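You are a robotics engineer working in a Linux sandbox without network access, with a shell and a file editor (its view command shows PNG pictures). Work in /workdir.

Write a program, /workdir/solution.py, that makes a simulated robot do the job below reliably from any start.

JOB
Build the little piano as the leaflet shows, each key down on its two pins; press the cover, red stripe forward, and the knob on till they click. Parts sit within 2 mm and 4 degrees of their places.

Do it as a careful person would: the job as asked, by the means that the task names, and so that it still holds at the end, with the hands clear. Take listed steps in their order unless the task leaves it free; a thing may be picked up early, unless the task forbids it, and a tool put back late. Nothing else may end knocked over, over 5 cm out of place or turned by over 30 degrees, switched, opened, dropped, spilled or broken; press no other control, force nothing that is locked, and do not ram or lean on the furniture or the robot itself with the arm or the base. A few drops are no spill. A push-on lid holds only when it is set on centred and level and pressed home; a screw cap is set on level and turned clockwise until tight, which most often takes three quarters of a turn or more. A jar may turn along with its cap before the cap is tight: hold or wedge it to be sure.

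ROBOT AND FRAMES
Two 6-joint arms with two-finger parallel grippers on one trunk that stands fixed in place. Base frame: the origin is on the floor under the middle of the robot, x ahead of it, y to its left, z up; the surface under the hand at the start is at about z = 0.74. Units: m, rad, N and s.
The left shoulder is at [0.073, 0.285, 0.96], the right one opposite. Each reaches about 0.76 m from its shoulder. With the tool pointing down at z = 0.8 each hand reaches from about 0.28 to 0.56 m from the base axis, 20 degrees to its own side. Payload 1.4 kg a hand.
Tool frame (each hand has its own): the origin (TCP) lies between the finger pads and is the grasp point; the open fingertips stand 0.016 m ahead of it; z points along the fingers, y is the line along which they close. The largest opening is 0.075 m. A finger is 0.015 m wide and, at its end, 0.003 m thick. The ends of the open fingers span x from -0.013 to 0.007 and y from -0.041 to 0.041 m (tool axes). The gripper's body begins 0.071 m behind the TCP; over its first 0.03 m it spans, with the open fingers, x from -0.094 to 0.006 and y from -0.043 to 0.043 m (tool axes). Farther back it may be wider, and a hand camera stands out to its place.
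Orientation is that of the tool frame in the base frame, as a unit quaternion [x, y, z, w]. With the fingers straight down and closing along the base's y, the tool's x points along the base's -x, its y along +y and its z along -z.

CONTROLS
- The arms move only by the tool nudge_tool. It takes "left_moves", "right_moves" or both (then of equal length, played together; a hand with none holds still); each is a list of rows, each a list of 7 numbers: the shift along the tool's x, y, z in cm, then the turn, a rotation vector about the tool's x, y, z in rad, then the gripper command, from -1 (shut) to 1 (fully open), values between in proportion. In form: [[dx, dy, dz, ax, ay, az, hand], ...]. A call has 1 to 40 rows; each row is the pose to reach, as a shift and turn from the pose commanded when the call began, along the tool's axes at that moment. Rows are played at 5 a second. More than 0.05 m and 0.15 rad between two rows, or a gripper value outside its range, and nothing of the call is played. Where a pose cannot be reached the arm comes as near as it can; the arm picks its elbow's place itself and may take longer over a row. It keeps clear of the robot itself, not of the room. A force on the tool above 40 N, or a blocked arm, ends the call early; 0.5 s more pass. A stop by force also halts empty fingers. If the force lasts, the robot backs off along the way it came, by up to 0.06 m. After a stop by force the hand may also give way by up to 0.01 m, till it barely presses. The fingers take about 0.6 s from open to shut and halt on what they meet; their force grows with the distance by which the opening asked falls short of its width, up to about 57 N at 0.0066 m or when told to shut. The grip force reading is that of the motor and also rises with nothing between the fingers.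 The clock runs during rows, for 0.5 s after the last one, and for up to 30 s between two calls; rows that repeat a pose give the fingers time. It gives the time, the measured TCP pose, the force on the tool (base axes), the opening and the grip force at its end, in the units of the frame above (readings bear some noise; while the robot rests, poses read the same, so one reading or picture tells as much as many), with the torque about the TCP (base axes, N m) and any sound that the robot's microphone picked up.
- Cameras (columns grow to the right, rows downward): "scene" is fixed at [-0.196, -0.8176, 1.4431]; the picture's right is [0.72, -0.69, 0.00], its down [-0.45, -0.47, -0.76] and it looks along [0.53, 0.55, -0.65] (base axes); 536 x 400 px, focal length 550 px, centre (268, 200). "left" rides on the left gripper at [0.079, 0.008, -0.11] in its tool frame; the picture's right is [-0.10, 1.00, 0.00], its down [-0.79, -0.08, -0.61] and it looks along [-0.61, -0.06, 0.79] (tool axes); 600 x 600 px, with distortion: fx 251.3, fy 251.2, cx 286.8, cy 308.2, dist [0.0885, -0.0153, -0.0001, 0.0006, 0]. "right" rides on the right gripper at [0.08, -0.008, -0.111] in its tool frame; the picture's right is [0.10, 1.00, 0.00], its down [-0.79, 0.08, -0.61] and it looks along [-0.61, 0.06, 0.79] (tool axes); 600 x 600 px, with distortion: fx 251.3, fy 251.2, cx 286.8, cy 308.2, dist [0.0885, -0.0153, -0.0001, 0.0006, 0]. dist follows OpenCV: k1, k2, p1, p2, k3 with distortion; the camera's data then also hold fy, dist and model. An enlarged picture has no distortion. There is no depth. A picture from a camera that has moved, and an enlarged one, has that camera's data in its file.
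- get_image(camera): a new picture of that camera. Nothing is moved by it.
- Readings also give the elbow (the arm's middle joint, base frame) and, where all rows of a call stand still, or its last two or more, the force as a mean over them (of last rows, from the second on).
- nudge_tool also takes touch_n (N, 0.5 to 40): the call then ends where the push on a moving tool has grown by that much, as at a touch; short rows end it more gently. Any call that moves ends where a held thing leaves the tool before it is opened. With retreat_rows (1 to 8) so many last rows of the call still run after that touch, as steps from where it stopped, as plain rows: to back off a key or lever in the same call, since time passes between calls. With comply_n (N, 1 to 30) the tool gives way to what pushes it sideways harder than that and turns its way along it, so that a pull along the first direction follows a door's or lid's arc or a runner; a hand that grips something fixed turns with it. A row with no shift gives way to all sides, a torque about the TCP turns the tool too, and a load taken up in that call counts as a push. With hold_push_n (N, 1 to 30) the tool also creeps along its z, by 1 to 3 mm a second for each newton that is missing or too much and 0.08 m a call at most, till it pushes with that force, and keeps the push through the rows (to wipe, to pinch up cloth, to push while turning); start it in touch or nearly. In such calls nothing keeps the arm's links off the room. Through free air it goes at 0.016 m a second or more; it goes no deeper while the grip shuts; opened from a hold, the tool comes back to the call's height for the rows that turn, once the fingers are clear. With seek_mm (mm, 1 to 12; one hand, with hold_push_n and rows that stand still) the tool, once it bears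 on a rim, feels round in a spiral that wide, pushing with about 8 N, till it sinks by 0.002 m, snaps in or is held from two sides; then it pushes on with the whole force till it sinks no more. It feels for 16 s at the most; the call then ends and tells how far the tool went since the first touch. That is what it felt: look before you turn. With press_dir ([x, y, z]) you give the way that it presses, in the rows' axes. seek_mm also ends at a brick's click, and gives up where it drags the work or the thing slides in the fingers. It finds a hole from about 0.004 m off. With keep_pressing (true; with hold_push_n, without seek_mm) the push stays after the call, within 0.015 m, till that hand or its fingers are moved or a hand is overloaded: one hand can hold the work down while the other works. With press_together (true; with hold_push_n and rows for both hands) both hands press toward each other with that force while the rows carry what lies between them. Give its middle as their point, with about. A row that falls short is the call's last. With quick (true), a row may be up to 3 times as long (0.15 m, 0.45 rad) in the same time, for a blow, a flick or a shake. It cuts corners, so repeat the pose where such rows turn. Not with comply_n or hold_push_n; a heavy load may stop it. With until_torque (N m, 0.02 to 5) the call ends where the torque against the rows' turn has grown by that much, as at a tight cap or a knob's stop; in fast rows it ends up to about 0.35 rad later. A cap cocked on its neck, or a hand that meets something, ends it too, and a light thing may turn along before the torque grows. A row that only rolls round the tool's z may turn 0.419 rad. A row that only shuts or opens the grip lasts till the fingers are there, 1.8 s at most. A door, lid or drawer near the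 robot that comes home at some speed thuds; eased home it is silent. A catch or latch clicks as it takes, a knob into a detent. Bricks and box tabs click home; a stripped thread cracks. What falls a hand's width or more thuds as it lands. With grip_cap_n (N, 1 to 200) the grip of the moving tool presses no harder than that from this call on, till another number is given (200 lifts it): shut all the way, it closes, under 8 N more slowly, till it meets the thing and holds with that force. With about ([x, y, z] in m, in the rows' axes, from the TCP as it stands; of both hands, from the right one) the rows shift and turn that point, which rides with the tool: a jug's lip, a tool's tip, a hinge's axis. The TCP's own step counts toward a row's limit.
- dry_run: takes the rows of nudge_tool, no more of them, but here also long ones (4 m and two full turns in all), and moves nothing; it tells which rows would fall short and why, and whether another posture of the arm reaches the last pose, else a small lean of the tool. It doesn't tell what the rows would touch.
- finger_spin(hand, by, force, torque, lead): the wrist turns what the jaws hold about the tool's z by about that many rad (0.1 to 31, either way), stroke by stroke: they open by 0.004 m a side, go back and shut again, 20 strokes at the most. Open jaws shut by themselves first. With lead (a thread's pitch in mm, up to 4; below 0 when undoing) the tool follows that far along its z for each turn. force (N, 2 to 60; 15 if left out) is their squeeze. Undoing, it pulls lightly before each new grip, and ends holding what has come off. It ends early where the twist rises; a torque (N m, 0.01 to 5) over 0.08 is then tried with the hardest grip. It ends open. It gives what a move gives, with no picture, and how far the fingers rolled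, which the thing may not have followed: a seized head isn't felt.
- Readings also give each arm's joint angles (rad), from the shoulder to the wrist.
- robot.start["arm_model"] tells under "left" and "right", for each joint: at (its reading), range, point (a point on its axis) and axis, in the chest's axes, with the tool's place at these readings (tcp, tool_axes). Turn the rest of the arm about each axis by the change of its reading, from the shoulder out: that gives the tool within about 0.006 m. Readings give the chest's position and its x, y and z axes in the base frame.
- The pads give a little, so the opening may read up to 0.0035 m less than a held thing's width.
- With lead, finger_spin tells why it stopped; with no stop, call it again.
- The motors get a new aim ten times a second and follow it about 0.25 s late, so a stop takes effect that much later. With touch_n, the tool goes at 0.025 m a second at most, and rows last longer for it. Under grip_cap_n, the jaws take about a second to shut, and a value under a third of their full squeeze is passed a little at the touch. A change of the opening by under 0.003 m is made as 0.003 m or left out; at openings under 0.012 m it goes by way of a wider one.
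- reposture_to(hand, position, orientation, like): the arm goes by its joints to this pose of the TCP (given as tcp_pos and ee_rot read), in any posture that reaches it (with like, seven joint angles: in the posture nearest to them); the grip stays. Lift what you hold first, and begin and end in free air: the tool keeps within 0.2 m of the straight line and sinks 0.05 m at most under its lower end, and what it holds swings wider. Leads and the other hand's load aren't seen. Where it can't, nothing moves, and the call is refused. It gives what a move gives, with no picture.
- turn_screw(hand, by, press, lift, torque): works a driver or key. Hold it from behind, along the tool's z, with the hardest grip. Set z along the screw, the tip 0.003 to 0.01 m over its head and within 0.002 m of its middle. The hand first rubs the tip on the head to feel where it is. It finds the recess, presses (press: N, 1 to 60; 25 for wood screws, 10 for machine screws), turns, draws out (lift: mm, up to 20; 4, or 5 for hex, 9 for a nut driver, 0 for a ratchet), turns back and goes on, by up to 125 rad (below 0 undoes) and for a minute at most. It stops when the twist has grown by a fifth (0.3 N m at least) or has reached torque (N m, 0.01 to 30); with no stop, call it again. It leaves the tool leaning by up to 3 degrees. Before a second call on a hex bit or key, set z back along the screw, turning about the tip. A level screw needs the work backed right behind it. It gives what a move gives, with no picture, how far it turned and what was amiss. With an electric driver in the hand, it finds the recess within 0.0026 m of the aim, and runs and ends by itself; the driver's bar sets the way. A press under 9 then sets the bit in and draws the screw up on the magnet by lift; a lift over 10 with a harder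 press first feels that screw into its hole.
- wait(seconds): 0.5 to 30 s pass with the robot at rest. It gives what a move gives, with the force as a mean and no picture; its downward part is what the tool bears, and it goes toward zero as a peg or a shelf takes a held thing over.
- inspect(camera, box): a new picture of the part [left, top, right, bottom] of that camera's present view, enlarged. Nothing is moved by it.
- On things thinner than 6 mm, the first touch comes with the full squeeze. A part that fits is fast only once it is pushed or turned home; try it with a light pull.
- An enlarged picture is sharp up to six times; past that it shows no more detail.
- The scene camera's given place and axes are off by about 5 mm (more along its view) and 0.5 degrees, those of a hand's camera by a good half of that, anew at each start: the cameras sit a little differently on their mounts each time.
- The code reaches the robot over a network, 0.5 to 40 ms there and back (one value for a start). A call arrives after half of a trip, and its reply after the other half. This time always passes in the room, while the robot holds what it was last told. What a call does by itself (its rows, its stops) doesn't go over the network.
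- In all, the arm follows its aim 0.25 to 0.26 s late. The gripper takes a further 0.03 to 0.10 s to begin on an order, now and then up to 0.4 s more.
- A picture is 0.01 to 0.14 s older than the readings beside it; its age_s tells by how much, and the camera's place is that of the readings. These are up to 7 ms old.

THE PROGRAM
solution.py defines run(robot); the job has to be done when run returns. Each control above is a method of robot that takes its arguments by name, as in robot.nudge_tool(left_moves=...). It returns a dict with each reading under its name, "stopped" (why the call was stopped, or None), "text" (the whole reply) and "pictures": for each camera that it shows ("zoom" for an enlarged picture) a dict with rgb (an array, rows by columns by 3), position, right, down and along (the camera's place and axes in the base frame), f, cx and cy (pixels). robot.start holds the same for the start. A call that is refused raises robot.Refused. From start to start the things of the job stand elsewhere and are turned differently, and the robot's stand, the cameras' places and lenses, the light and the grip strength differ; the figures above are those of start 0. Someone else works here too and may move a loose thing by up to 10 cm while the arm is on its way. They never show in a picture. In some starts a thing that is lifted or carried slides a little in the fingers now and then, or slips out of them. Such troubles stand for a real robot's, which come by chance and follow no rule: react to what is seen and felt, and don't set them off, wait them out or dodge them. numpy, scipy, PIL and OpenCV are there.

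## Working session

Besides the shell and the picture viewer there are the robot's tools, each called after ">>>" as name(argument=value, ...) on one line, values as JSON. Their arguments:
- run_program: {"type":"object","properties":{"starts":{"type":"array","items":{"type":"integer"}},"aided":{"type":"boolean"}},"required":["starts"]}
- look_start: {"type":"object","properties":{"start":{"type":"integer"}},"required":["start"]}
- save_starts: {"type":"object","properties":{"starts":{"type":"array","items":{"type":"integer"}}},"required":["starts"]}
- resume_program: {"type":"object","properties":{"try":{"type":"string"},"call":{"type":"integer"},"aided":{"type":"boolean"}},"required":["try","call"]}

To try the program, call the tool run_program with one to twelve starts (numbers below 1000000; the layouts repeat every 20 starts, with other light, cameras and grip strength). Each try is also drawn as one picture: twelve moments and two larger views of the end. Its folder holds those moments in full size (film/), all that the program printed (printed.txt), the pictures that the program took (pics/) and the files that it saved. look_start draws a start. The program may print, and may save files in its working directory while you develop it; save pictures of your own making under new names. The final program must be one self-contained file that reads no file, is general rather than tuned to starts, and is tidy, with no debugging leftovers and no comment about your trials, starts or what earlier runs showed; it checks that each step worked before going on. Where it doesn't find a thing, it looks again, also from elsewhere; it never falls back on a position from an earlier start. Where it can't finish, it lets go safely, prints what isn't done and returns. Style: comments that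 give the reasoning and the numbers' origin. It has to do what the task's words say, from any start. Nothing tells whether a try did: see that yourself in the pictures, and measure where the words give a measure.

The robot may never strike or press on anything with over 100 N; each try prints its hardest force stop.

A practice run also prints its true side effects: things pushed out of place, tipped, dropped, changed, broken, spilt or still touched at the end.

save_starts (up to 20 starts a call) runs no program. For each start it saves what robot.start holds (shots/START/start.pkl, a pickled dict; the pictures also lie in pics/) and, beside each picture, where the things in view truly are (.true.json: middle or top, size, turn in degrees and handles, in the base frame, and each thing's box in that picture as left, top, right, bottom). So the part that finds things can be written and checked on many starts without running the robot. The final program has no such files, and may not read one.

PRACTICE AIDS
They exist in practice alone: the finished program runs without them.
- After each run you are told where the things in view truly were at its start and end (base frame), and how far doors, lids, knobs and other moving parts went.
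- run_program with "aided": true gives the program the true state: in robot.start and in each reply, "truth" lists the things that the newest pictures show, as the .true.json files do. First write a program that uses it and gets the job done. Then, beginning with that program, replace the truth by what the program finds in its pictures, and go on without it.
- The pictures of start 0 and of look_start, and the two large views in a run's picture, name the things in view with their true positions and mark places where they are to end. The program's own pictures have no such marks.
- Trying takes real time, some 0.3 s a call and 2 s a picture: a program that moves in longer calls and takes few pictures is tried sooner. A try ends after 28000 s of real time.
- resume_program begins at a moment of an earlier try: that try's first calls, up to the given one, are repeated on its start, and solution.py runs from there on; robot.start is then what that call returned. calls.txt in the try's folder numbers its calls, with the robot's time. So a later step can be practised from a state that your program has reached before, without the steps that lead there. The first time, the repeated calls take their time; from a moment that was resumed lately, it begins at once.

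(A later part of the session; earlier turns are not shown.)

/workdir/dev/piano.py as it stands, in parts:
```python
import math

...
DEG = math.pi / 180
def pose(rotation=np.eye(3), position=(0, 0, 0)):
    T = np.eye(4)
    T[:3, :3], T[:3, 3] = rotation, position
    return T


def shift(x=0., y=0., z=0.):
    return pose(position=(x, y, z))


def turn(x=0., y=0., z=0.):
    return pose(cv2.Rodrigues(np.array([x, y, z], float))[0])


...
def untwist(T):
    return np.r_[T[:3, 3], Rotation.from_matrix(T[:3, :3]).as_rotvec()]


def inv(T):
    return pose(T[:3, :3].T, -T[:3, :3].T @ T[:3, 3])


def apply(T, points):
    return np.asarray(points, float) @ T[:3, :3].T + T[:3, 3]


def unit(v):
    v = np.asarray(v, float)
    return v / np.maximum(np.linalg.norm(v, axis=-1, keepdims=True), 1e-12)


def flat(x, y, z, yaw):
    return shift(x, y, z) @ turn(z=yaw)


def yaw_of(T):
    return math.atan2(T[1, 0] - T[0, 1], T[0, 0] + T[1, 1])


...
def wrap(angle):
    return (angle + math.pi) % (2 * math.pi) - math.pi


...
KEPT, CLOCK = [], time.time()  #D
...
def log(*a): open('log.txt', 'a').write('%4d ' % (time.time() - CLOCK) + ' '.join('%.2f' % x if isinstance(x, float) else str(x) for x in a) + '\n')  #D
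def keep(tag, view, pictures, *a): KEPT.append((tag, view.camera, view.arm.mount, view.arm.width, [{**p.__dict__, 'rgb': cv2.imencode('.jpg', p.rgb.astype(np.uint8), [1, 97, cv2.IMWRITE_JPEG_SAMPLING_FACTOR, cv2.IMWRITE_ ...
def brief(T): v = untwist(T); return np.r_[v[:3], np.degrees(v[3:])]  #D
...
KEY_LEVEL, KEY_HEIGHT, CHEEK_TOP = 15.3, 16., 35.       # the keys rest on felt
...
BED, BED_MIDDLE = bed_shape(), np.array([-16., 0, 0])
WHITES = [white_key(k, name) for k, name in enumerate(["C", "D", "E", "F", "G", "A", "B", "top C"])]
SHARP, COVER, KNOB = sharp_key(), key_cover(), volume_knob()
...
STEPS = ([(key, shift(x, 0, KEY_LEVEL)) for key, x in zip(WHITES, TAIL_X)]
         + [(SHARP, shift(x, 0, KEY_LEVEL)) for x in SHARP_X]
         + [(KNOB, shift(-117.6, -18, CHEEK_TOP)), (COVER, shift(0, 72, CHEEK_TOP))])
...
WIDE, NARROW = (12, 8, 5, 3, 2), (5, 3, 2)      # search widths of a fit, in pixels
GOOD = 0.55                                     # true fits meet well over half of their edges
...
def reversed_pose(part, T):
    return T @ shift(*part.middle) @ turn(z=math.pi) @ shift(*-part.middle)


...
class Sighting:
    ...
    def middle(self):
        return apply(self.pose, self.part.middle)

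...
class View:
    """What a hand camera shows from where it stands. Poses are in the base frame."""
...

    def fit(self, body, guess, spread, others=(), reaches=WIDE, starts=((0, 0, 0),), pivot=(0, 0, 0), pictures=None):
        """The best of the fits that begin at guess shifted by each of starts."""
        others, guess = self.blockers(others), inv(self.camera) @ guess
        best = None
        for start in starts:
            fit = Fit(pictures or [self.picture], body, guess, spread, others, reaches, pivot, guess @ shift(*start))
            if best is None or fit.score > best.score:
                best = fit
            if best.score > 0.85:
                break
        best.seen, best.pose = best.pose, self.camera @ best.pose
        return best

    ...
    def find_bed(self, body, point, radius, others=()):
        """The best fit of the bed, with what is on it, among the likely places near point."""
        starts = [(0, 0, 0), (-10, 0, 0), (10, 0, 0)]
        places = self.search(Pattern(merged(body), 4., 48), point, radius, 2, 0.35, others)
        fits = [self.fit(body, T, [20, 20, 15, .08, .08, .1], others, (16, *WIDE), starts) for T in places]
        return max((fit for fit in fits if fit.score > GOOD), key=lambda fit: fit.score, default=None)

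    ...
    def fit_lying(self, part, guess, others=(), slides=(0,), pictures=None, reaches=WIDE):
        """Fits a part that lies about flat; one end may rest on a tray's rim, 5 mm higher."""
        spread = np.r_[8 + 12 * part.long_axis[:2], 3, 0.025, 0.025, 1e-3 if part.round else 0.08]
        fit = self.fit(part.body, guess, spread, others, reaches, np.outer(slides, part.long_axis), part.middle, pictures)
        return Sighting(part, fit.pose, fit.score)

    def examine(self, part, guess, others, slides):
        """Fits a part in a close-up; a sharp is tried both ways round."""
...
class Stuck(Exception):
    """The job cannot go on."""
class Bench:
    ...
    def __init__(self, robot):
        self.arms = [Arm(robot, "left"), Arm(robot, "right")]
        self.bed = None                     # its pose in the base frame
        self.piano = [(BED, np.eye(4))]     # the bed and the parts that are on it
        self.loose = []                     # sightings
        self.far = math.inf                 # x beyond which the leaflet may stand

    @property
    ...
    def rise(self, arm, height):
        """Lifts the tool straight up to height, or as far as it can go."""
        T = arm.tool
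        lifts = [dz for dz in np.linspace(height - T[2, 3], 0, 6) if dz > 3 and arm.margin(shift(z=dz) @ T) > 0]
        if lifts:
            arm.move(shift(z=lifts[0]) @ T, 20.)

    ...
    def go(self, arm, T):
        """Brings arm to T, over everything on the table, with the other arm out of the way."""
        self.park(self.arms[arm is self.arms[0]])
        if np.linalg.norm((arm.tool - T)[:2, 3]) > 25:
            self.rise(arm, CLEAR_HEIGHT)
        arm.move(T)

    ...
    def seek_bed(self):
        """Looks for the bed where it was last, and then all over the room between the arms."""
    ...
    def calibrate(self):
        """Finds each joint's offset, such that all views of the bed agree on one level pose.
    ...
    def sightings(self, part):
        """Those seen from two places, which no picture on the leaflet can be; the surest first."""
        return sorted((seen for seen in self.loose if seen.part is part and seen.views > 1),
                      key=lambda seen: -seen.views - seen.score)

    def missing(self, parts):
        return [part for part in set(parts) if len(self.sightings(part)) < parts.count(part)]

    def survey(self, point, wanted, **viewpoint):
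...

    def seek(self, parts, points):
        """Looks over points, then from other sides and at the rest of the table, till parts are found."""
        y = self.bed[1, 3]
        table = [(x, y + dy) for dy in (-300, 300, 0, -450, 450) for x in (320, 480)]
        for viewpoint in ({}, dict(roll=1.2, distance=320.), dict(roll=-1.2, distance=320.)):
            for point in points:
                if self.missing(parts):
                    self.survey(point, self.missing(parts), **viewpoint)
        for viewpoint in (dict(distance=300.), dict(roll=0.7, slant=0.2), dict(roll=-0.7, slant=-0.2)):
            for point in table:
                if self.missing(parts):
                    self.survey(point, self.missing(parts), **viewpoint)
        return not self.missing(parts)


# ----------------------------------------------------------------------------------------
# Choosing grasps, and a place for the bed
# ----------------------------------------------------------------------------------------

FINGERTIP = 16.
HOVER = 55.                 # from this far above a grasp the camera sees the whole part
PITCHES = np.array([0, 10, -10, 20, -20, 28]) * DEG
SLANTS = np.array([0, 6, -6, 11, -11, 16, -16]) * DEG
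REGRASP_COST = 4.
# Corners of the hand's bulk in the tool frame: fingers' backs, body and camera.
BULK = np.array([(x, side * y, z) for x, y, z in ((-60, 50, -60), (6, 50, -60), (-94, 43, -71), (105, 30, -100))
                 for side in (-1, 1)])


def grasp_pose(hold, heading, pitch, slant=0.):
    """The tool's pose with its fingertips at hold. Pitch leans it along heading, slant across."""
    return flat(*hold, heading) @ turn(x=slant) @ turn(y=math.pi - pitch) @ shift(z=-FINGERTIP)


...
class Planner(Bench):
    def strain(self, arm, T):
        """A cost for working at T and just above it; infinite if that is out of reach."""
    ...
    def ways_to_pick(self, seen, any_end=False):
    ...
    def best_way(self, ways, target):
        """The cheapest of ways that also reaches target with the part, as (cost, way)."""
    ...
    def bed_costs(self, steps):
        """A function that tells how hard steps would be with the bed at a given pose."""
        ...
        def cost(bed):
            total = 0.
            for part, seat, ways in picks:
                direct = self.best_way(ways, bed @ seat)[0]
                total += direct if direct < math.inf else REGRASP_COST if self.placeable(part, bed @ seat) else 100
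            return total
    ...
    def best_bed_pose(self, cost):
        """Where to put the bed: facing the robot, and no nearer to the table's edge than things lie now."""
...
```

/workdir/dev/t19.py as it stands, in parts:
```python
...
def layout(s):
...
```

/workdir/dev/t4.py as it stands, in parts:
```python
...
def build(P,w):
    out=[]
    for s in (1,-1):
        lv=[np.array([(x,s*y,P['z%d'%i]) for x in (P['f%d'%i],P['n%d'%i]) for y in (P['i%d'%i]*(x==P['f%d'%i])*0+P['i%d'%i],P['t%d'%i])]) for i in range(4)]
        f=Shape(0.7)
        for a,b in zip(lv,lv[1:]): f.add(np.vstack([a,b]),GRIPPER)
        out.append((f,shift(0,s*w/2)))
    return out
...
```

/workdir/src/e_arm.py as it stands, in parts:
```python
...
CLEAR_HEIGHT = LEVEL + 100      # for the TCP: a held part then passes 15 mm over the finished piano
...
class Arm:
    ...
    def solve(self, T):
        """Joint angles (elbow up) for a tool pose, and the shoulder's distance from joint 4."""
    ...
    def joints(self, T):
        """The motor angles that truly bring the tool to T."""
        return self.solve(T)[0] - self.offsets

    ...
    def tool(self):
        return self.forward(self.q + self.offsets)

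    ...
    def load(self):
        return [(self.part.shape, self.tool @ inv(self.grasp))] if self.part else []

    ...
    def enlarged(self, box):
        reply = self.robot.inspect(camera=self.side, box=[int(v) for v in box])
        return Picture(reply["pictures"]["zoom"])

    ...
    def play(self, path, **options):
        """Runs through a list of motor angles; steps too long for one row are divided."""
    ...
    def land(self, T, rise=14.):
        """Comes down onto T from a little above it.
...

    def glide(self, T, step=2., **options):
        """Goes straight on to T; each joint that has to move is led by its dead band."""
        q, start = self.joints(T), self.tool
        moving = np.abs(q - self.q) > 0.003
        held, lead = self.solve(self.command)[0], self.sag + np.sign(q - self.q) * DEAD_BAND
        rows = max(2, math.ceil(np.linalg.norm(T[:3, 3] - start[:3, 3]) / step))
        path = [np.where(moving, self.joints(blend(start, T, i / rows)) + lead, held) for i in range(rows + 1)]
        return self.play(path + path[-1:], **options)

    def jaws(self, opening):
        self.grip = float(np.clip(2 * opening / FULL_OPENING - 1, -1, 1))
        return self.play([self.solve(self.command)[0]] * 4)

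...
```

```bash
cd /workdir; cat src/h_plan.py src/z_run.py; cat dev/dv.py; cat dev/t19.py; cat dev/t17.py
```

```text
# ----------------------------------------------------------------------------------------
# Choosing grasps, and a place for the bed
# ----------------------------------------------------------------------------------------

FINGERTIP = 16.
HOVER = 55.                 # from this far above a grasp the camera sees the whole part
PITCHES = np.array([0, 10, -10, 20, -20, 28]) * DEG
SLANTS = np.array([0, 6, -6, 11, -11, 16, -16]) * DEG
REGRASP_COST = 4.
# Corners of the hand's bulk in the tool frame: fingers' backs, body and camera.
BULK = np.array([(x, side * y, z) for x, y, z in ((-60, 50, -60), (6, 50, -60), (-94, 43, -71), (105, 30, -100))
                 for side in (-1, 1)])


def grasp_pose(hold, heading, pitch, slant=0.):
    """The tool's pose with its fingertips at hold. Pitch leans it along heading, slant across."""
    return flat(*hold, heading) @ turn(x=slant) @ turn(y=math.pi - pitch) @ shift(z=-FINGERTIP)


def grasp_on(part, backward, pitch, slant=0.):
    """The fingers close across the part, and the camera rides over one end of it.

    A key is put in with the camera over its front. The cover is held off its middle, which
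    brings its near end into the picture.
    """
    heading = math.atan2(part.long_axis[1], part.long_axis[0]) + math.pi * backward
    hold = part.hold - (18 * part.long_axis * (-1) ** backward if part is COVER else 0)
    return grasp_pose(hold, heading, pitch, slant)


class Way:
    """A way to pick a part up."""

    def __init__(self, cost, arm, seen, backward, pitch, slant, spin):
        self.cost, self.arm, self.seen, self.spin = cost, arm, seen, spin
        self.grasp = grasp_on(seen.part, backward, pitch)
        self.approach = grasp_on(seen.part, backward, pitch, slant)
        self.kind = arm, backward, pitch
        self.note = '%s back%d pitch%d slant%d cost%.1f' % (arm.side, backward, round(pitch / DEG), round(slant / DEG), cost)  #D

    @property
    def pick(self):
        """The tool's pose. The knob has no front, so its own turn is left out."""
        T = self.seen.pose
        return (flat(*T[:3, 3], self.spin) if self.seen.part.round else T) @ self.approach


class Planner(Bench):
    def strain(self, arm, T):
        """A cost for working at T and just above it; infinite if that is out of reach."""
        # The leaflet stands behind the farthest things, and leans back by a quarter of its height.
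        bulk = apply(T, BULK)
        if (bulk[:, 0] > self.far + 0.25 * (bulk[:, 2] - LEVEL)).any():
            return math.inf
        margin = arm.margin(T)
        if margin > 0.1:
            margin = min(margin, arm.margin(shift(z=HOVER) @ T) + 0.1)
        return max(0., 0.8 - margin) ** 2 * 2 if margin > 0.1 else math.inf

    def ways_to_pick(self, seen, any_end=False):
        part, ways = seen.part, []
        for arm in self.arms:
            if np.linalg.norm((seen.middle - arm.base)[:2]) > 720:
                continue
            bearing = math.atan2(*(seen.middle - arm.base)[1::-1])
            for backward in (0, 1) if any_end or part is COVER else (0,):
                for pitch in PITCHES:
                    options = []
                    for slant in SLANTS:
                        way = Way((pitch / 0.3) ** 2 + (slant / 0.2) ** 2, arm, seen, backward, pitch, slant, bearing - 90 * DEG)
                        if all(way.cost < other.cost for other in options):
                            way.cost += self.strain(arm, way.pick)
                            options.append(way)
                    ways += [way for way in sorted(options, key=lambda way: way.cost)[:1] if way.cost < math.inf]
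        return sorted(ways, key=lambda way: way.cost)

    def best_way(self, ways, target):
        """The cheapest of ways that also reaches target with the part, as (cost, way)."""
        best = math.inf, None
        for way in ways:
            if way.cost >= best[0]:
                break
            cost = way.cost + self.strain(way.arm, target @ way.grasp)
            if cost < best[0]:
                best = cost, way
        return best

    def placeable(self, part, target):
        return any(self.strain(arm, target @ grasp_on(part, backward, pitch)) < math.inf
                   for pitch in PITCHES for arm in self.arms for backward in range(1 + (part is COVER)))

    def crowding(self, bed):
        """How far the bed at this pose would push into the trays, which end 20 mm beyond the parts."""
        points = apply(inv(bed), np.vstack([apply(seen.pose, seen.part.outline) for seen in self.loose if seen.views > 1]))
        gaps = np.maximum(BED.corners.min(0) - points, points - BED.corners.max(0))[:, :2].max(1)
        return max(0., 22 - gaps.min())

    def bed_costs(self, steps):
        """A function that tells how hard steps would be with the bed at a given pose."""
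        spare = {part: self.sightings(part) for part, _ in steps}
        picks = [(part, seat, self.ways_to_pick(spare[part].pop(0))) for part, seat in steps]

        def cost(bed):
            total = 0.
            for part, seat, ways in picks:
                direct = self.best_way(ways, bed @ seat)[0]
                total += direct if direct < math.inf else REGRASP_COST if self.placeable(part, bed @ seat) else 100
            return total
        return cost

    def best_bed_pose(self, cost):
        """Where to put the bed: facing the robot, and no nearer to the table's edge than things lie now."""
        middle = apply(self.bed, BED_MIDDLE)
        edge = min([apply(self.bed, BED.corners)[:, 0].min()]
                   + [apply(seen.pose, seen.part.outline)[:, 0].min() - 25 for seen in self.loose if seen.views > 1])
        options = []
        for yaw in np.arange(-120, -59, 10) * DEG:
            nearest = edge - apply(turn(z=yaw), BED.corners - BED_MIDDLE)[:, 0].min() + 10
            for x in np.arange(max(nearest, 280), max(nearest, middle[0]) + 20, 30):
                for y in middle[1] + np.array([0, -20, 20, -40, 40]):
                    T = flat(x, y, self.bed[2, 3], yaw) @ shift(*-BED_MIDDLE)
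                    effort = 0.1 * self.crowding(T) + 0.003 * np.linalg.norm(middle[:2] - (x, y)) + (yaw + 90 * DEG) ** 2
                    options.append((effort, T))
        best = math.inf, None
        for effort, T in sorted(options, key=lambda option: option[0]):
            if effort < min(best[0], 4):
                best = min(best, (effort + cost(T), T), key=lambda option: option[0])
        return best


def run(robot):
    bench = Bench(robot)
    try:
        bench.calibrate()
        x, y = bench.bed[:2, 3]
        for sg in (1, -1):
            for dx, vp in ((-70, {}), (70, {}), (0, dict(roll=1.2*sg, distance=320.)), (0, dict(roll=-1.2*sg, distance=320.))):
                bench.survey((x + dx, y + sg*300), bench.wanted, **vp)
        print(*['%s:%d' % (s.part.name, s.views) for s in bench.loose])
        pickle.dump((bench.bed, [(s.part.name, s.pose, s.views, s.lead) for s in bench.loose]), open('state.pkl', 'wb'))
    finally:
        pickle.dump(KEPT, open('kept.pkl', 'wb'))
from piano import *
import pickle,glob,json,time,sys
from PIL import Image
np.set_printoptions(precision=2,suppress=True,linewidth=200)
def show(T): v=untwist(T); return np.r_[v[:3],np.degrees(v[3:])]
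def rect(p,T,xr,yr,res=0.2,grid=10,gamma=1):
    X,Y=np.meshgrid(np.arange(xr[0],xr[1],res),np.arange(yr[1],yr[0],-res))
    uv=p.pixels(apply(T,np.stack([X,Y,X*0],-1))).astype(np.float32)
    im=np.clip(cv2.remap(p.rgb,uv[...,0],uv[...,1],cv2.INTER_CUBIC),0,255); im=(255*(im/255.)**gamma).astype(np.uint8)
    if grid:
        for x in np.arange(np.ceil(xr[0]/grid),xr[1]/grid)*grid:
            u=int(round((x-xr[0])/res)); im[::4,u:u+1]=(255,255,255); cv2.putText(im,'%g'%x,(u-10,10),0,0.36,(255,255,0),1)
        for y in np.arange(np.ceil(yr[0]/grid),yr[1]/grid)*grid:
            v=int(round((yr[1]-y)/res)); im[v:v+1,::4]=(255,255,255); cv2.putText(im,'%g'%y,(0,v+3),0,0.36,(255,255,0),1)
    return im
def mont(ims,cols=3,size=None,out='/workdir/view/a.png'):
    if size: ims=[cv2.resize(i,(size,int(size*i.shape[0]/i.shape[1])),interpolation=cv2.INTER_AREA) for i in ims]
    H=max(i.shape[0] for i in ims);W=max(i.shape[1] for i in ims); m=np.zeros((H*((len(ims)+cols-1)//cols),W*min(cols,len(ims)),3),np.uint8)
    for k,i in enumerate(ims): m[k//cols*H:k//cols*H+i.shape[0],k%cols*W:k%cols*W+i.shape[1]]=i
    Image.fromarray(m).save(out)
def logs(pat='/workdir/runs/01[56]_*'):
    for d in sorted(glob.glob(pat)):
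        start,log,tr=pickle.load(open(d+'/log.pkl','rb')); yield d.split('/')[-1],type('R',(),dict(start=start)),log,tr
def loadpic(path):
    p=json.load(open(path[:-4]+'.json')); p['rgb']=np.array(Image.open(path).convert('RGB')); P=Picture(p)
    U,_,V=np.linalg.svd(np.array([p['right'],p['down'],p['along']]).T); P.T=pose(U@V,np.array(p['position'])*1000); return P
def draw(p,m,scale=1,gamma=1):
    im=cv2.resize((255*(p.rgb/255)**gamma).astype(np.uint8),None,fx=scale,fy=scale,interpolation=cv2.INTER_CUBIC)
    if not m.expected: return im
    off=np.full(len(m.at),9.); off[m.found]=m.offsets
    for u,o in zip((m.at+.5)*scale-.5,off):
        cv2.circle(im,(int(u[0]*16),int(u[1]*16)),18,(0,255,0) if abs(o)<1 else (255,255,0) if o<9 else (255,0,255),-1,cv2.LINE_AA,4)
    return im
def truth_pose(t,origin=(0,0,0)):
    return flat(t['centre'][0]*1000,t['centre'][1]*1000,t['foot_top_z'][0]*1000,np.radians(t['yaw']))@shift(*origin)
from scipy.spatial import cKDTree
def edges_of(body):
    return np.vstack([np.hstack([apply(P,s.edges[:,:3]),s.edges[:,9:],np.abs(s.edges[:,3:6]@P[:3,:3].T)]) for s,P in body])
def ba(build,P,free,obs,reaches,sig=3.,verbose=True):
    """obs: dict(items=[(pic,arg)],pose,guess,spread,pivot,others(arg,T)). build(P,arg)->body"""
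    P0=dict(P); P=dict(P)
    for reach in reaches:
        cache={}
        def get(arg):
            if arg not in cache:
                b=build(P,arg); E=edges_of(b); D=[]
                for k in free:
                    E2=edges_of(build({**P,k:P[k]+1e-3},arg)); d,j=cKDTree(E2).query(E); D.append(np.where(d[:,None]<0.02,(E2[j]-E)[:,:4]/1e-3,0))
                cache[arg]=b,np.stack(D,-1) if D else np.zeros((len(E),4,0))
            return cache[arg]
        data=[]
        for o in obs:
            c=shift(*o.get('pivot',(0,0,0))); A=[];B=[];r=[]; o['ms']=[]
            for p,arg in o['items']:
                b,D=get(arg); m=EdgeMatch(p,[(s,inv(c)@T) for s,T in b],o['pose']@c,o['others'](arg,o['pose']) if 'others' in o else [],reach); o['ms'].append(m)
                A.append(m.rows); r.append(m.offsets); B.append(np.einsum('ni,nik->nk',m.rows[:,:3],D[m.index,:3])+np.linalg.norm(m.rows[:,:3],axis=1)[:,None]*D[m.index,3])
            pr=np.diag(1/np.array(o['spread'],float)**2)
            data.append([np.vstack(A),np.vstack(B),np.concatenate(r),pr,pr@untwist(inv(o['pose']@c)@o['guess']@c),np.zeros(6),c])
        dq=np.zeros(len(free))
        for scale in np.geomspace(reach,max(0.5,reach/5),5):
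            H=np.eye(len(free))/sig**2; g=np.array([P0[k]-P[k] for k in free])/sig**2; back=[]
            for A,B,r,pr,pull,mv,c in data:
                w=1/(1+((r-A@mv-B@dq)/scale)**2)**2/max(1,reach/3)**2/2; I=np.linalg.inv(A.T@(A*w[:,None])+pr); K=B.T@(A*w[:,None]); u=I@(A.T@(w*r)+pull)
                H+=B.T@(B*w[:,None])-K@I@K.T; g+=B.T@(w*r)-K@u; back.append((u,I@K.T))
            dq=np.linalg.solve(H,g) if len(free) else dq
            for d,(u,V) in zip(data,back): d[5]=u-V@dq
        res=[]
        for o,(A,B,r,pr,pull,mv,c) in zip(obs,data):
            o['pose']=o['pose']@c@twist(mv)@inv(c); e=r-A@mv-B@dq; res.append(e); o['score']=(np.abs(e)<1).sum()/(sum(m.expected for m in o['ms'])+1)
        for k,x in zip(free,dq): P[k]+=x
        if verbose: print(reach,'n',sum(map(len,res)),'med',np.median(np.abs(np.concatenate(res))).round(3),'score',np.mean([o['score'] for o in obs]).round(2))
    if len(free): print(', '.join('%s=%.2f(%.2f)'%(k,P[k],s) for k,s in zip(free,np.sqrt(np.diag(np.linalg.inv(H))))))
    return P
def kept(run):
    out=[]
    for tag,cam,mount,width,ps,*a in pickle.load(open(glob.glob('/workdir/runs/%s*/kept.pkl'%run)[0],'rb')):
        P=[]
        for d in ps:
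            p=Picture.__new__(Picture); p.__dict__.update(d); p.rgb=cv2.imdecode(d['rgb'],1).astype(np.float32); P.append(p)
        v=View.__new__(View); v.camera=cam; v.mount=mount; v.width=width; v.picture=P[0]; v.hand=[(s,inv(mount)@T) for s,T in gripper(width)]
        yield (tag,v,P,*a)
PARTS={p.name:p for p,_ in STEPS}
from dv import *
NM={'sharp key':'sharp','key cover':'cover','volume knob':'knob','top c note key':'top C'}
def layout(s):
    tr=[]
    for c in ('scene','left','right'):
        for t in json.load(open('/workdir/shots/%d/pics/000_%s.true.json'%(s,c)))['things']:
            if not any(t['name']==u['name'] and t['centre']==u['centre'] for u in tr): tr.append(t)
    P=Planner(type('R',(),dict(start=pickle.load(open('/workdir/shots/%d/start.pkl'%s,'rb')))))
    for t in tr:
        if t['name']=='key bed': P.bed=truth_pose(t,(16,-.6,4))
        elif 'tray' not in t['name']:
            p=PARTS[NM.get(t['name'],t['name'][0].upper())]; P.loose.append(Sighting(p,truth_pose(t)@shift(*-p.middle*[1,1,0]),1)); P.loose[-1].views=2
    P.far=max(max(s.middle[0] for s in P.loose)+45,apply(P.bed,BED_MIDDLE)[0]+180)
    return P
if __name__=='__main__':
  for s in range(20):
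    P=layout(s); steps=[st for st in STEPS if P.sightings(st[0])]; t=time.time(); cost=P.bed_costs(steps); c,T=P.best_bed_pose(cost); row=[]
    sp={p:P.sightings(p) for p,_ in steps}
    for p,seat in steps:
        k,w=P.best_way(P.ways_to_pick(sp[p].pop(0)),T@seat)
        if w is None: row.append(p.name+':REGRASP')
        elif k>0.5: row.append('%s:%s p%d s%s %.1f'%(p.name,w.arm.side[0],round(w.kind[2]/DEG),w.note.split()[3][5:],k))
    print(s,'now %.0f best %.1f'%(cost(P.bed),c),(apply(T,BED_MIDDLE)-apply(P.bed,BED_MIDDLE))[:2].round(),round(yaw_of(T)/DEG),'cr%d'%P.crowding(T),' | '.join(row),'%.0fs'%(time.time()-t))
from dv import *
ims=[]
for tag,v,P,*a in kept(sys.argv[1]):
    if tag!='examine': continue
    name,guess,T,sc=a
    if sc[0]<0.5: continue
    im=draw(P[0],EdgeMatch(P[0],PARTS[name].body,inv(v.camera)@T,v.hand,3),gamma=.8); cv2.putText(im,' '.join('%d'%(100*s) for s in sc),(5,45),0,1.6,(0,0,255),3); ims.append(im)
mont(ims[:24],6,260)
```

View /workdir/start0/pics/000_scene.png

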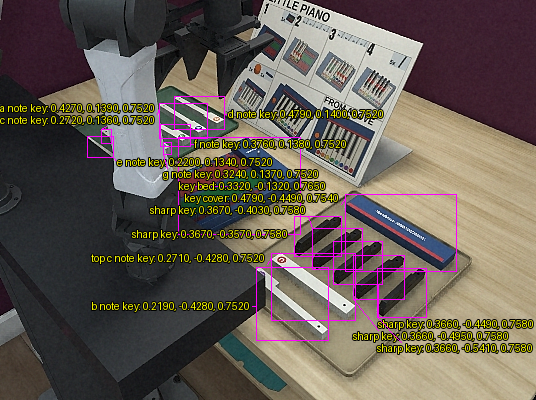

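```bash
cd /workdir/dev; cat > t20.py <<'E'
from t19 import *
for s in range(20):
    P=layout(s); steps=[st for st in STEPS if P.sightings(st[0])]; cost=P.bed_costs(steps); c,T=P.best_bed_pose(cost)
    print(s,len(steps),apply(P.bed,BED_MIDDLE)[:2].round(),round(yaw_of(P.bed)/DEG),'->',apply(T,BED_MIDDLE)[:2].round(),round(yaw_of(T)/DEG),'now %.1f best %.1f'%(cost(P.bed),c), 'far',round(P.far), P.arms[0].base.round(),P.arms[1].base.round())
E
python3 t20.py; cat ../runs/019*/log.txt | cut -c1-200; tail -3 ../runs/019*/calls.txt
```

```text
0 15 [ 332. -131.] 173 -> [282. -91.] -90 now 43.0 best 3.9 far 524 [ 60. 300. 960.] [  60. -300.  960.]
1 15 [305. -35.] 81 -> [310. -35.] -90 now 229.1 best 4.0 far 523 [ 60. 300. 960.] [  60. -300.  960.]
2 15 [421. -89.] -149 -> [369. -49.] -90 now 12.8 best 2.6 far 627 [ 60. 300. 960.] [  60. -300.  960.]
3 15 [472.  37.] -14 -> [377.  17.] -90 now 322.1 best 11.6 far 652 [ 60. 300. 960.] [  60. -300.  960.]
4 15 [439. -57.] -3 -> [411. -17.] -90 now 36.1 best 8.5 far 672 [ 60. 300. 960.] [  60. -300.  960.]
5 15 [397.  16.] -95 -> [327.  -4.] -90 now 2.8 best 0.2 far 577 [ 60. 300. 960.] [  60. -300.  960.]
6 15 [334.  64.] -84 -> [310.  44.] -90 now 6.1 best 5.4 far 527 [ 60. 300. 960.] [  60. -300.  960.]
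7 15 [474.  10.] -97 -> [364. -10.] -90 now 18.1 best 1.7 far 654 [ 60. 300. 960.] [  60. -300.  960.]
8 15 [405.   2.] -17 -> [331.   2.] -90 now 8.3 best 0.2 far 585 [ 60. 300. 960.] [  60. -300.  960.]
9 15 [340. -75.] -91 -> [331. -55.] -90 now 1.9 best 0.7 far 575 [ 60. 300. 960.] [  60. -300.  960.]
10 15 [467. -34.] 1 -> [381. -14.] -90 now 238.3 best 6.5 far 647 [ 60. 300. 960.] [  60. -300.  960.]
11 14 [509. -25.] 164 -> [428. -25.] -90 now 721.3 best 11.4 far 689 [ 60. 300. 960.] [  60. -300.  960.]
12 15 [400.  19.] -88 -> [321.  -1.] -90 now 3.6 best 0.3 far 580 [ 60. 300. 960.] [  60. -300.  960.]
13 15 [ 314. -142.] -163 -> [ 280. -102.] -90 now 9.0 best 3.5 far 527 [ 60. 300. 960.] [  60. -300.  960.]
14 15 [310.  19.] -169 -> [310.  19.] -90 now 29.1 best 4.0 far 523 [ 60. 300. 960.] [  60. -300.  960.]
15 15 [445. -57.] -89 -> [381. -17.] -90 now 12.4 best 2.1 far 625 [ 60. 300. 960.] [  60. -300.  960.]
16 15 [ 439. -143.] 178 -> [ 377. -103.] -90 now 26.0 best 12.0 far 623 [ 60. 300. 960.] [  60. -300.  960.]
17 15 [363. -31.] 84 -> [359. -31.] -90 now 1400.3 best 1.1 far 620 [ 60. 300. 960.] [  60. -300.  960.]
18 15 [374.  24.] -1 -> [310.  24.] -90 now 35.0 best 0.2 far 554 [ 60. 300. 960.] [  60. -300.  960.]
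19 15 [340. -63.] -178 -> [280. -43.] -90 now 25.9 best 0.5 far 523 [ 60. 300. 960.] [  60. -300.  960.]
   7 bed view left 0.63
  10 bed view left 0.66
  13 bed view left 0.76
  16 bed view left 0.56
  18 bed view left 0.59
  21 bed view left 0.67
  22 fingers left [80.3 92.9] [-4.2  1.3  0.7 -0.2  0.  -0.3]
  26 bed view right 0.87
  29 bed view right 0.82
  32 bed view right 0.84
  35 bed view right 0.83
  37 bed view right 0.74
  40 bed view right 0.74
  40 fingers right [88.5 94.2] [ 0.3  0.6  1.  -0.3  0.1  0.2]
  41 calibrated [2.2 0.5 2.  1.8 1.4 2.1 1.7 0.8 0.9 0.3 2.1 0.5] -0.20 [  6.5  -2.2   3.4 -14.9 -21.7 -19.7] [-15.9  -1.   10.3  -0.6   1.3  28.4]
  52 survey [420.6 330.2] {} A85/100 F66/100 G81/100 E90/100 C88/100
  64 survey [560.6 330.2] {} D67/100 G94/100 F87/100 knob66/100
  75 survey [490.6 330.2] {'roll': 1.2, 'distance': 320.0} D65/100 C83/100 G86/100 F86/100
  86 survey [490.6 330.2] {'roll': -1.2, 'distance': 320.0} D67/100 G94/100 C73/100 F95/100 A94/100 knob57/100
  97 survey [ 420.6 -269.8] {} B92/100 top C92/100 sharp86/20 sharp65/8 sharp69/13 sharp86/39
 109 survey [ 560.6 -269.8] {} cover89/100 sharp69/23 sharp90/15
 121 survey [ 490.6 -269.8] {'roll': -1.2, 'distance': 320.0} B82/100 top C73/100 cover88/100 sharp64/3 sharp71/1 sharp86/21 sharp86/20 sharp84/15 sharp86/20
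 131 survey [ 490.6 -269.8] {'roll': 1.2, 'distance': 320.0} top C86/100 cover90/100 sharp89/22 sharp91/21 sharp73/12 sharp87/21
135 132.4 s inspect
136 132.6 s inspect
137 132.8 s inspect
```

```bash
cd /workdir; python3 - <<'E'
import re
def sub(f,a,b,n=1):
    s=open(f).read(); assert a in s,(f,a); open(f,'w').write(s.replace(a,b,n))
f='src/f_look.py'
sub(f,'''reaches=WIDE, starts=((0, 0, 0),), pivot=(0, 0, 0), pictures=None):
        """The best of the fits that begin at guess shifted by each of starts."""''','''reaches=WIDE, starts=(np.eye(4),), pivot=(0, 0, 0), pictures=None):
        """The best of the fits that begin at guess moved by each of starts."""''')
sub(f,'guess @ shift(*start))','guess @ start)')
sub(f,'starts = [(0, 0, 0), (-10, 0, 0), (10, 0, 0)]','starts = [shift(x) for x in (0, -10, 10)]')
sub(f,'''        fit = self.fit(part.body, guess, spread, others, reaches, np.outer(slides, part.long_axis), part.middle, pictures)
''','''        starts = [shift(*slide * part.long_axis) for slide in slides]
        fit = self.fit(part.body, guess, spread, others, reaches, starts, part.middle, pictures)
''')
f='src/g_bench.py'
sub(f,'''        self.far = math.inf                 # x beyond which the leaflet may stand
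''','''        self.near, self.far = 0., math.inf  # x of the table's edge, and x beyond which the leaflet may stand
''')
s=open(f).read(); i=s.index('    def seek(self, parts, points):')
s=s[:i]+'''    def seek(self, parts, points):
        """Looks over points, then from other sides and at the rest of the table, till parts are found."""
        y = self.bed[1, 3]
        table = [(x, y + dy) for dy in (-300, 300, 0, -450, 450) for x in (320, 480)]
        rounds = [(points, {}), (points, dict(roll=1.2, distance=320.)), (points, dict(roll=-1.2, distance=320.)),
                  (table, dict(distance=300.)), (table, dict(roll=0.7, slant=0.2)), (table, dict(roll=-0.7, slant=-0.2))]
        for places, viewpoint in rounds:
            for point in places:
                if self.missing(parts):
                    self.survey(point, self.missing(parts), **viewpoint)
            for seen in [seen for seen in self.loose if seen.views == 1]:
                if seen in self.loose and seen.part in self.missing(parts):
                    self.survey(seen.middle[:2], self.missing(parts), **{**viewpoint, "distance": 280.})
                    if seen in self.loose:
                        self.loose.remove(seen)
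        return not self.missing(parts)

    def take_stock(self):
        """Finds all parts. The trays lie about 0.3 m to either side of the bed."""
        x, y, _ = apply(self.bed, BED_MIDDLE)
        parts = [part for part, _ in STEPS]
        if not self.seek(parts, [(x + dx, y + dy) for dy in (290, -300) for dx in (-50, 50)]):
            raise Stuck("not found: " + ", ".join(part.name for part in self.missing(parts)))
        self.loose = [seen for part in set(parts) for seen in self.sightings(part)[:parts.count(part)]]
        self.near = min([apply(self.bed, BED.corners)[:, 0].min()]
                        + [apply(seen.pose, seen.part.outline)[:, 0].min() - 25 for seen in self.loose])
        self.far = max([x + 180] + [seen.middle[0] + 45 for seen in self.loose])

'''
open(f,'w').write(s)
f='src/h_plan.py'
sub(f,'''        edge = min([apply(self.bed, BED.corners)[:, 0].min()]
                   + [apply(seen.pose, seen.part.outline)[:, 0].min() - 25 for seen in self.loose if seen.views > 1])
''','')
sub(f,'nearest = edge - apply','nearest = self.near - apply')
f='src/e_arm.py'
sub(f,'''    def glide(self''','''    def settle(self, T, points, tolerance, tries=5):
        """Lands on T until the readings put the tool's points within tolerance (sideways, in height)."""
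        for n in range(tries):
            self.land(T)
            errors = apply(self.tool, points) - apply(T, points)
            log('   land', errors.ravel(), self.sag * 1e3)  #D
            if np.linalg.norm(errors[:, :2], axis=1).max() < tolerance[0] and abs(errors[:, 2].mean()) < tolerance[1]:
                break

    def glide(self''')
E
cat > src/i_work.py <<'E'
# ----------------------------------------------------------------------------------------
# Handling
# ----------------------------------------------------------------------------------------

TIP = np.array([[0, 0, FINGERTIP]])
TIP_CORNERS = np.array([(x, 0, z) for x, z in ((6, 16), (-4.4, 16), (-11.7, 8.7))])
BETWEEN_FINGERS = (150, 190, 430, 470)      # the part of the view that holds the far end of a held part
# The bed is dragged by a cheek, between the pins: hold, width, cost.
HANDLES = [((-117.4, 14, 20), 44.8, 0.), ((101.4, 14, 20), 12.8, 1.)]


def squared(grasp, part):
    """The grasp once the pads have drawn the part to their middle and set it square."""
    y = np.cross(part.long_axis, (0, 0, 1))
    y *= np.sign(y @ grasp[:3, 1])
    z = unit(grasp[:3, 2] - y * (y @ grasp[:3, 2]))
    return pose(np.array([np.cross(y, z), y, z]).T, grasp[:3, 3] - y * (y @ grasp[:3, 3]))


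def hole_errors(part, T):
    """Where each hole is, from where it belongs; T is the part's pose from its seat."""
    return apply(T, part.holes) - part.holes


class Worker(Planner):
    # -- the bed

    def track_bed(self, view, others=(), pictures=None):
        """Measures the bed from nearby; False if it is not where it was."""
        pivot = apply(inv(self.bed), view.arm.tool[:3, 3]) * [1, 1, 0] + [0, 0, KEY_LEVEL]
        for spread, reaches in (([3, 3, 2, .008, .008, .015], (8, 5, 3, 2)), ([12, 12, 3, .01, .01, .06], (20, *WIDE))):
            fit = view.fit(self.piano, self.bed, spread, others, reaches, pivot=pivot, pictures=pictures)
            log('   bed', fit.shares * 100, brief(inv(self.bed) @ fit.pose))  #D
            keep('bed', view, pictures or [view.picture], len(self.piano), self.bed, fit.pose, fit.score, view.arm.part and view.arm.part.name, view.arm.grasp)  #D
            if fit.score > FAIR:
                self.bed = fit.pose
                return True
        return False

    def bed_path(self, goal):
        """Poses that lead the bed to goal. It is turned where its corners (154 mm out) have room."""
        start, end = apply(self.bed, BED_MIDDLE), apply(goal, BED_MIDDLE)
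        yaw = yaw_of(self.bed)
        angle = wrap(yaw_of(goal) - yaw)
        stops = [(*start, yaw), (*end, yaw + angle)]
        if abs(angle) > 15 * DEG:
            y = np.concatenate([apply(seen.pose, seen.part.outline)[:, 1] for seen in self.loose])
            right, left = y[y < start[1]].max(initial=-1e3) + 180, y[y > start[1]].min(initial=1e3) - 180
            hub = max(end[0], self.near + 135), np.clip(end[1], right, left) if right < left else (left + right) / 2, end[2]
            stops[1:1] = [(*hub, yaw), (*hub, yaw + angle)]
        path = []
        for a, b in zip(np.array(stops), np.array(stops[1:])):
            count = math.ceil(max(np.linalg.norm(b[:2] - a[:2]) / 10, abs(b[3] - a[3]) / 0.07, 1))
            path += [flat(*a + (b - a) * (i + 1) / count) @ shift(*-BED_MIDDLE) for i in range(count)]
        return path

    def best_stroke(self, path):
        """The arm and grasp that carry the bed farthest along path, with the width there and that part of path."""
        options = []
        for arm, (hold, width, cost), heading, pitch in product(self.arms, HANDLES, (90 * DEG, -90 * DEG), PITCHES[:5]):
            grasp = grasp_pose(hold, heading, pitch)
            strains = list(takewhile(math.isfinite, (self.strain(arm, T @ grasp) for T in [self.bed] + path)))
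            if len(strains) > 1:
                cost += (pitch / 0.3) ** 2 + np.mean(strains) + (len(strains) <= len(path)) * (12 - 8 * len(strains) / len(path))
                options.append((cost, arm, grasp, width, path[:len(strains) - 1]))
        return min(options, key=lambda option: option[0])[1:] if options else None

    def drag_bed(self, goal):
        """One stroke toward goal. The bed slides on its feet; it is not lifted."""
        stroke = self.best_stroke(self.bed_path(goal))
        if not stroke:
            return
        arm, grasp, width, path = stroke
        log('stroke', arm.side, width, brief(grasp), len(path), len(self.bed_path(goal)))  #D
        self.go(arm, shift(z=HOVER) @ self.bed @ grasp)
        arm.jaws(width + 18)
        before = self.bed
        if not self.track_bed(View(arm)) or np.linalg.norm(untwist(inv(before) @ self.bed)[:3]) > 15:
            return
        arm.settle(shift(z=20) @ self.bed @ grasp, TIP, (3, 4), 3)
        arm.glide(self.bed @ grasp, 4.)
        arm.jaws(0)
        if abs(arm.width - width + 1.5) < 4:
            grasp = inv(self.bed) @ arm.tool
            goals = [arm.joints(T @ grasp) for T in path]
            arm.play(goals + goals[-1:])
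            for _ in range(3):      # the soft arm trails under the bed's friction
                lag = goals[-1] - arm.q
                log('   lag', lag * 1e3, arm.reply[arm.side + '_wrist_force'])  #D
                arm.play([arm.solve(arm.command)[0] + 0.7 * np.clip(lag, -0.05, 0.05)] * 3)
            arm.play([arm.q] * 3)
            moved = arm.tool @ inv(grasp)
            self.bed = flat(*moved[:2, 3], self.bed[2, 3], yaw_of(moved))
        arm.jaws(width + 14)
        arm.glide(shift(z=30) @ arm.tool, 6.)
        self.rise(arm, CLEAR_HEIGHT)

    def place_bed(self):
        """Turns the bed to face the robot, where both arms reach it well."""
        cost = self.bed_costs(STEPS)
        for _ in range(6):
            least, goal = self.best_bed_pose(cost)
            log('bed at', brief(self.bed), cost(self.bed), 'goal', brief(goal), least)  #D
            if cost(self.bed) < least + 1.5:
                break
            self.drag_bed(goal)
            self.seek_bed()

    # -- picking up

    def see_again(self, way):
        """Looks at the part that the hand hovers over. False if it no longer lies as it did."""
        seen, view = way.seen, View(way.arm)
        again = view.examine(seen.part, seen.pose, self.obstacles, (0, -6, 6))
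        log('   again', again.score, again.lead, brief(inv(seen.pose) @ again.pose))  #D
        if again.score < GOOD:
            seen.views = 0
            return False
        same_way = seen.part.round or again.pose[:3, 1] @ seen.pose[:3, 1] > 0
        if not same_way and again.lead < seen.lead / 2:
            again.pose, same_way = reversed_pose(seen.part, again.pose), True
        seen.pose, seen.lead = again.pose, max(seen.lead, again.lead)
        return same_way

    def fit_held(self, view, pictures, others):
        """Measures how the part sits in the fingers. It can slide along them and swing between them."""
        arm, part = view.arm, view.arm.part
        along, pivot = part.long_axis, apply(arm.grasp, (0, 0, 10))
        across = np.abs(np.cross(along, (0, 0, 1)))
        swings = [shift(*pivot) @ turn(*angle * across) @ shift(*slide * along - pivot)
                  for angle in (0, 0.12, -0.12, 0.25, -0.25, 0.4, -0.4) for slide in (0, 7, -7)]
        for slack, reaches, starts in ((1, NARROW, swings[:1]), (5, WIDE, swings)):
            spread = np.r_[0.8 + slack * (1.5 * along + (0, 0, 0.7)), 0.01 + slack * 0.025 * across]
            if part.round:
                spread[5] = 1e-3
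            fit = view.fit(part.body, arm.tool @ inv(arm.grasp), spread, others, reaches, starts, pivot, pictures)
            log('   held', fit.shares * 100, brief(arm.grasp @ inv(arm.tool) @ fit.pose))  #D
            keep('held', view, pictures, part.name, arm.tool @ inv(arm.grasp), fit.pose, fit.score)  #D
            if fit.score > GOOD:
                break
        if fit.score > FAIR:
            arm.grasp = inv(fit.pose) @ arm.tool
        return fit.score > FAIR

    def holds(self, arm):
        """The pads give by up to 3.5 mm."""
        return -5 < arm.width - arm.part.width < 2.5

    def pick(self, way, room=20.):
        """Picks a part up; the fingers open by room more than its width. False if that failed."""
        arm, seen, part = way.arm, way.seen, way.seen.part
        log('pick', part.name, way.note)  #D
        self.go(arm, shift(z=HOVER) @ way.pick)
        arm.jaws(part.width + room)
        if not self.see_again(way):
            return False
        arm.settle(shift(z=part.high[2] - part.hold[2] + 5) @ way.pick, TIP, (2.5, 4), 3)
        if not self.see_again(way):
            return False
        arm.glide(way.pick, 3.)
        for _ in range(3):
            error = (apply(arm.tool, TIP) - apply(way.pick, TIP))[0]
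            log('   at pick', error)  #D
            if abs(error[2]) < 1.2:
                break
            arm.land(way.pick, 8.)
        grasp = squared(inv(way.pick @ inv(way.approach)) @ arm.tool, part)
        arm.jaws(0)
        arm.part, arm.grasp = part, grasp
        log('   width', arm.width, brief(grasp))  #D
        if self.holds(arm):
            arm.glide(shift(z=25) @ arm.tool, 4.)
            self.rise(arm, CLEAR_HEIGHT)
        if self.holds(arm):
            self.loose.remove(seen)
            return True
        arm.part = None
        arm.jaws(part.width + room)
        self.rise(arm, CLEAR_HEIGHT)
        return False

    # -- putting in

    def measure(self, arm, seat):
        """The held part's hole errors, with it and the bed seen in the same pictures. None if either is not seen."""
        view = View(arm)
        pictures = [view.picture, arm.enlarged(BETWEEN_FINGERS)]
        if not self.track_bed(view, arm.load, pictures) or not self.fit_held(view, pictures, self.obstacles):
            return None
        errors = hole_errors(arm.part, inv(self.bed @ seat) @ arm.tool @ inv(arm.grasp))
        log('  holes', errors.ravel())  #D
        return errors

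    def over(self, arm, seat, height):
        """The tool's pose that holds its part height above seat."""
        return self.bed @ seat @ shift(z=height) @ arm.grasp

    def line_up(self, arm, seat):
        """Brings the holes right over their pins."""
        part = arm.part
        height = part.pins.max() + 3.5
        for n in range(8):
            arm.settle(self.over(arm, seat, height + 6 * (n == 0)), apply(inv(arm.grasp), part.holes), (0.5, 1.5), 1 if n == 0 else 4)
            errors = self.measure(arm, seat)
            if errors is None:
                return False
            if np.linalg.norm(errors[:, :2], axis=1).max() < 0.7 + 0.05 * n and np.abs(errors[:, 2] - height).max() < 2.5:
                break
        return True

    def insert(self, arm, seat):
        part = arm.part
        self.go(arm, self.over(arm, seat, HOVER))
        if self.measure(arm, seat) is None:
            raise Stuck('not seen')
        for _ in range(3):
            if not self.line_up(arm, seat):
                raise Stuck('not seen')
            lowest = max(0., part.beside + 0.7 - seat[2, 3] - apply(arm.grasp, TIP_CORNERS)[:, 2].min())
            for height in (max(lowest, part.pins.min() + 1.5), lowest):
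                T = self.over(arm, seat, height)
                arm.glide(T)
                log('   glide', height, hole_errors(part, inv(self.bed @ seat) @ arm.tool @ inv(arm.grasp)).ravel(), arm.reply[arm.side + '_wrist_force'])  #D
                errors = self.measure(arm, seat)
            break
        arm.jaws(part.width + 7)
        arm.part = None
        arm.glide(shift(z=30) @ arm.tool, 4.)
        view = View(arm)
        self.track_bed(view, [(part.shape, self.bed @ seat)])
        fit = view.fit(part.body, self.bed @ seat, [2, 2, 4, .05, .03, .02], self.obstacles, WIDE, pivot=part.middle)
        keep('seated', view, [view.picture], part.name, self.bed @ seat, fit.pose, fit.score)  #D
        log('  seated', fit.shares * 100, hole_errors(part, inv(self.bed @ seat) @ fit.pose).ravel())  #D
        self.piano.append((part.shape, seat))
        return True

    def add(self, part, seat):
        for _ in range(4):
            if not self.sightings(part) and not self.seek([part], [seen.middle[:2] for seen in self.loose if seen.part is part]):
                raise Stuck("the %s is not to be found" % part.name)
            cost, way = min((self.best_way(self.ways_to_pick(seen), self.bed @ seat) for seen in self.sightings(part)),
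                            key=lambda option: option[0])
            if way is None:
                raise Stuck('regrasp')
            if self.pick(way) and self.insert(way.arm, seat):
                return
        raise Stuck("the %s would not go in" % part.name)


E
cat > src/y_dev.py <<'E'
import io, os  #D
class Counted:  #D
    def __init__(self, robot, calls=0): self.robot, self.calls = robot, calls  #D
    def __getattr__(self, name):  #D
        f = getattr(self.robot, name)  #D
        if name in ('start', 'Refused'): return f  #D
        def call(**k): self.calls += 1; return f(**k)  #D
        return call  #D
SHARED = [BED, *WHITES, SHARP, COVER, KNOB] + [p.shape for p in (*WHITES, SHARP, COVER, KNOB)]  #D
class Saver(pickle.Pickler):  #D
    def persistent_id(self, o): return 'robot' if isinstance(o, Counted) else next((i for i, s in enumerate(SHARED) if s is o), None)  #D
def checkpoint(w, tag):  #D
    robot = w.arms[0].robot  #D
    state = {**w.__dict__, 'arms': [{**a.__dict__, 'reply': {k: v for k, v in a.reply.items() if k != 'pictures'}} for a in w.arms], 'loose': [s.__dict__ for s in w.loose]}  #D
    with open('state_%d.pkl' % robot.calls, 'wb') as f: Saver(f).dump((robot.calls, state))  #D
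    log('CHECKPOINT', robot.calls, tag)  #D
def restore(cls, robot, data):  #D
    u = pickle.Unpickler(io.BytesIO(data)); u.persistent_load = lambda i: robot if i == 'robot' else SHARED[i]  #D
    robot.calls, state = u.load()  #D
    def make(c, d): o = c.__new__(c); o.__dict__.update(d); return o  #D
    return make(cls, {**state, 'arms': [make(Arm, a) for a in state['arms']], 'loose': [make(Sighting, s) for s in state['loose']]})  #D
STATE, LAST = None, 15  #D
E
cat > src/z_run.py <<'E'
def run(robot):
    robot = Counted(robot)  #D
    worker = restore(Worker, robot, STATE) if STATE else Worker(robot)
    try:
        if worker.bed is None:
            worker.calibrate()
            worker.take_stock()
            checkpoint(worker, 'stock')  #D
        if len(worker.piano) == 1:
            worker.place_bed()
        for part, seat in STEPS[len(worker.piano) - 1:LAST]:
            checkpoint(worker, part.name)  #D
            worker.add(part, seat)
        checkpoint(worker, 'end')  #D
    except Stuck as e:
        print(e)
    finally:
        pickle.dump(KEPT, open('kept.pkl', 'wb'))
E
sed -i 's/^import math$/import math\nfrom itertools import product, takewhile/' src/a_geom.py
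sed -i 's|^GOOD = 0.55  .*|GOOD, FAIR = 0.55, 0.4                          # true fits meet well over half of their edges|' src/f_look.py
cat > build.sh <<'E'
#!/bin/bash
# build.sh [LAST [RUN CALL]]
cd /workdir; cat src/*.py > dev/piano.py; cp dev/piano.py solution.py
[ -n "$1" ] && echo "LAST = $1" >> solution.py
[ -n "$2" ] && python3 -c "import glob;print('STATE =',open(glob.glob('runs/$2*/state_$3.pkl')[0],'rb').read())" >> solution.py
python3 -m py_compile solution.py
E
./build.sh 4
```

```text
(no output)
```

>>> run_program(starts=[8])

```text
start 8: the program ran to its end; ended at 334 s after 252 calls; force stops 0; side effects: none; picture: runs/020_start8/film.png
truly, at the start (base frame, m): key bed middle [0.405, 0.003, 0.765], turned -17.0 degrees; c note key middle [0.32, 0.288, 0.752], turned -1.0 degrees; sharp key middle [0.417, -0.207, 0.758], turned -87.0 degrees; d note key middle [0.528, 0.288, 0.752], turned 1.0 degrees; sharp key middle [0.418, -0.253, 0.758], turned -90.0 degrees; e note key middle [0.268, 0.288, 0.752], turned 1.0 degrees; f note key middle [0.424, 0.288, 0.752], turned 2.0 degrees; sharp key middle [0.418, -0.299, 0.758], turned -89.0 degrees; g note key middle [0.372, 0.288, 0.752], turned 0.0 degrees; sharp key middle [0.419, -0.345, 0.758], turned -91.0 degrees; a note key middle [0.476, 0.288, 0.752], turned -1.0 degrees; sharp key middle [0.419, -0.391, 0.758], turned -88.0 degrees; b note key middle [0.27, -0.281, 0.752], turned 180.0 degrees; top c note key middle [0.322, -0.28, 0.752], turned -178.0 degrees; key cover middle [0.531, -0.298, 0.754], turned -89.0 degrees; volume knob middle [0.398, 0.413, 0.753], turned -90.0 degrees
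truly, at the end (base frame, m): key bed middle [0.356, 0.0, 0.765], turned -89.0 degrees; c note key middle [0.348, 0.066, 0.767], turned -89.0 degrees; sharp key middle [0.417, -0.207, 0.758], turned -87.0 degrees; d note key middle [0.349, 0.042, 0.767], turned -89.0 degrees; sharp key middle [0.418, -0.253, 0.758], turned -90.0 degrees; e note key middle [0.349, 0.019, 0.767], turned -89.0 degrees; f note key middle [0.35, -0.005, 0.767], turned -89.0 degrees; sharp key middle [0.418, -0.299, 0.758], turned -89.0 degrees; g note key middle [0.372, 0.288, 0.752], turned 0.0 degrees; sharp key middle [0.419, -0.345, 0.758], turned -91.0 degrees; a note key middle [0.476, 0.288, 0.752], turned -1.0 degrees; sharp key middle [0.419, -0.391, 0.758], turned -88.0 degrees; b note key middle [0.27, -0.281, 0.752], turned 180.0 degrees; top c note key middle [0.322, -0.28, 0.752], turned -178.0 degrees; key cover middle [0.531, -0.298, 0.754], turned -89.0 degrees; volume knob middle [0.398, 0.413, 0.753], turned -90.0 degrees
```

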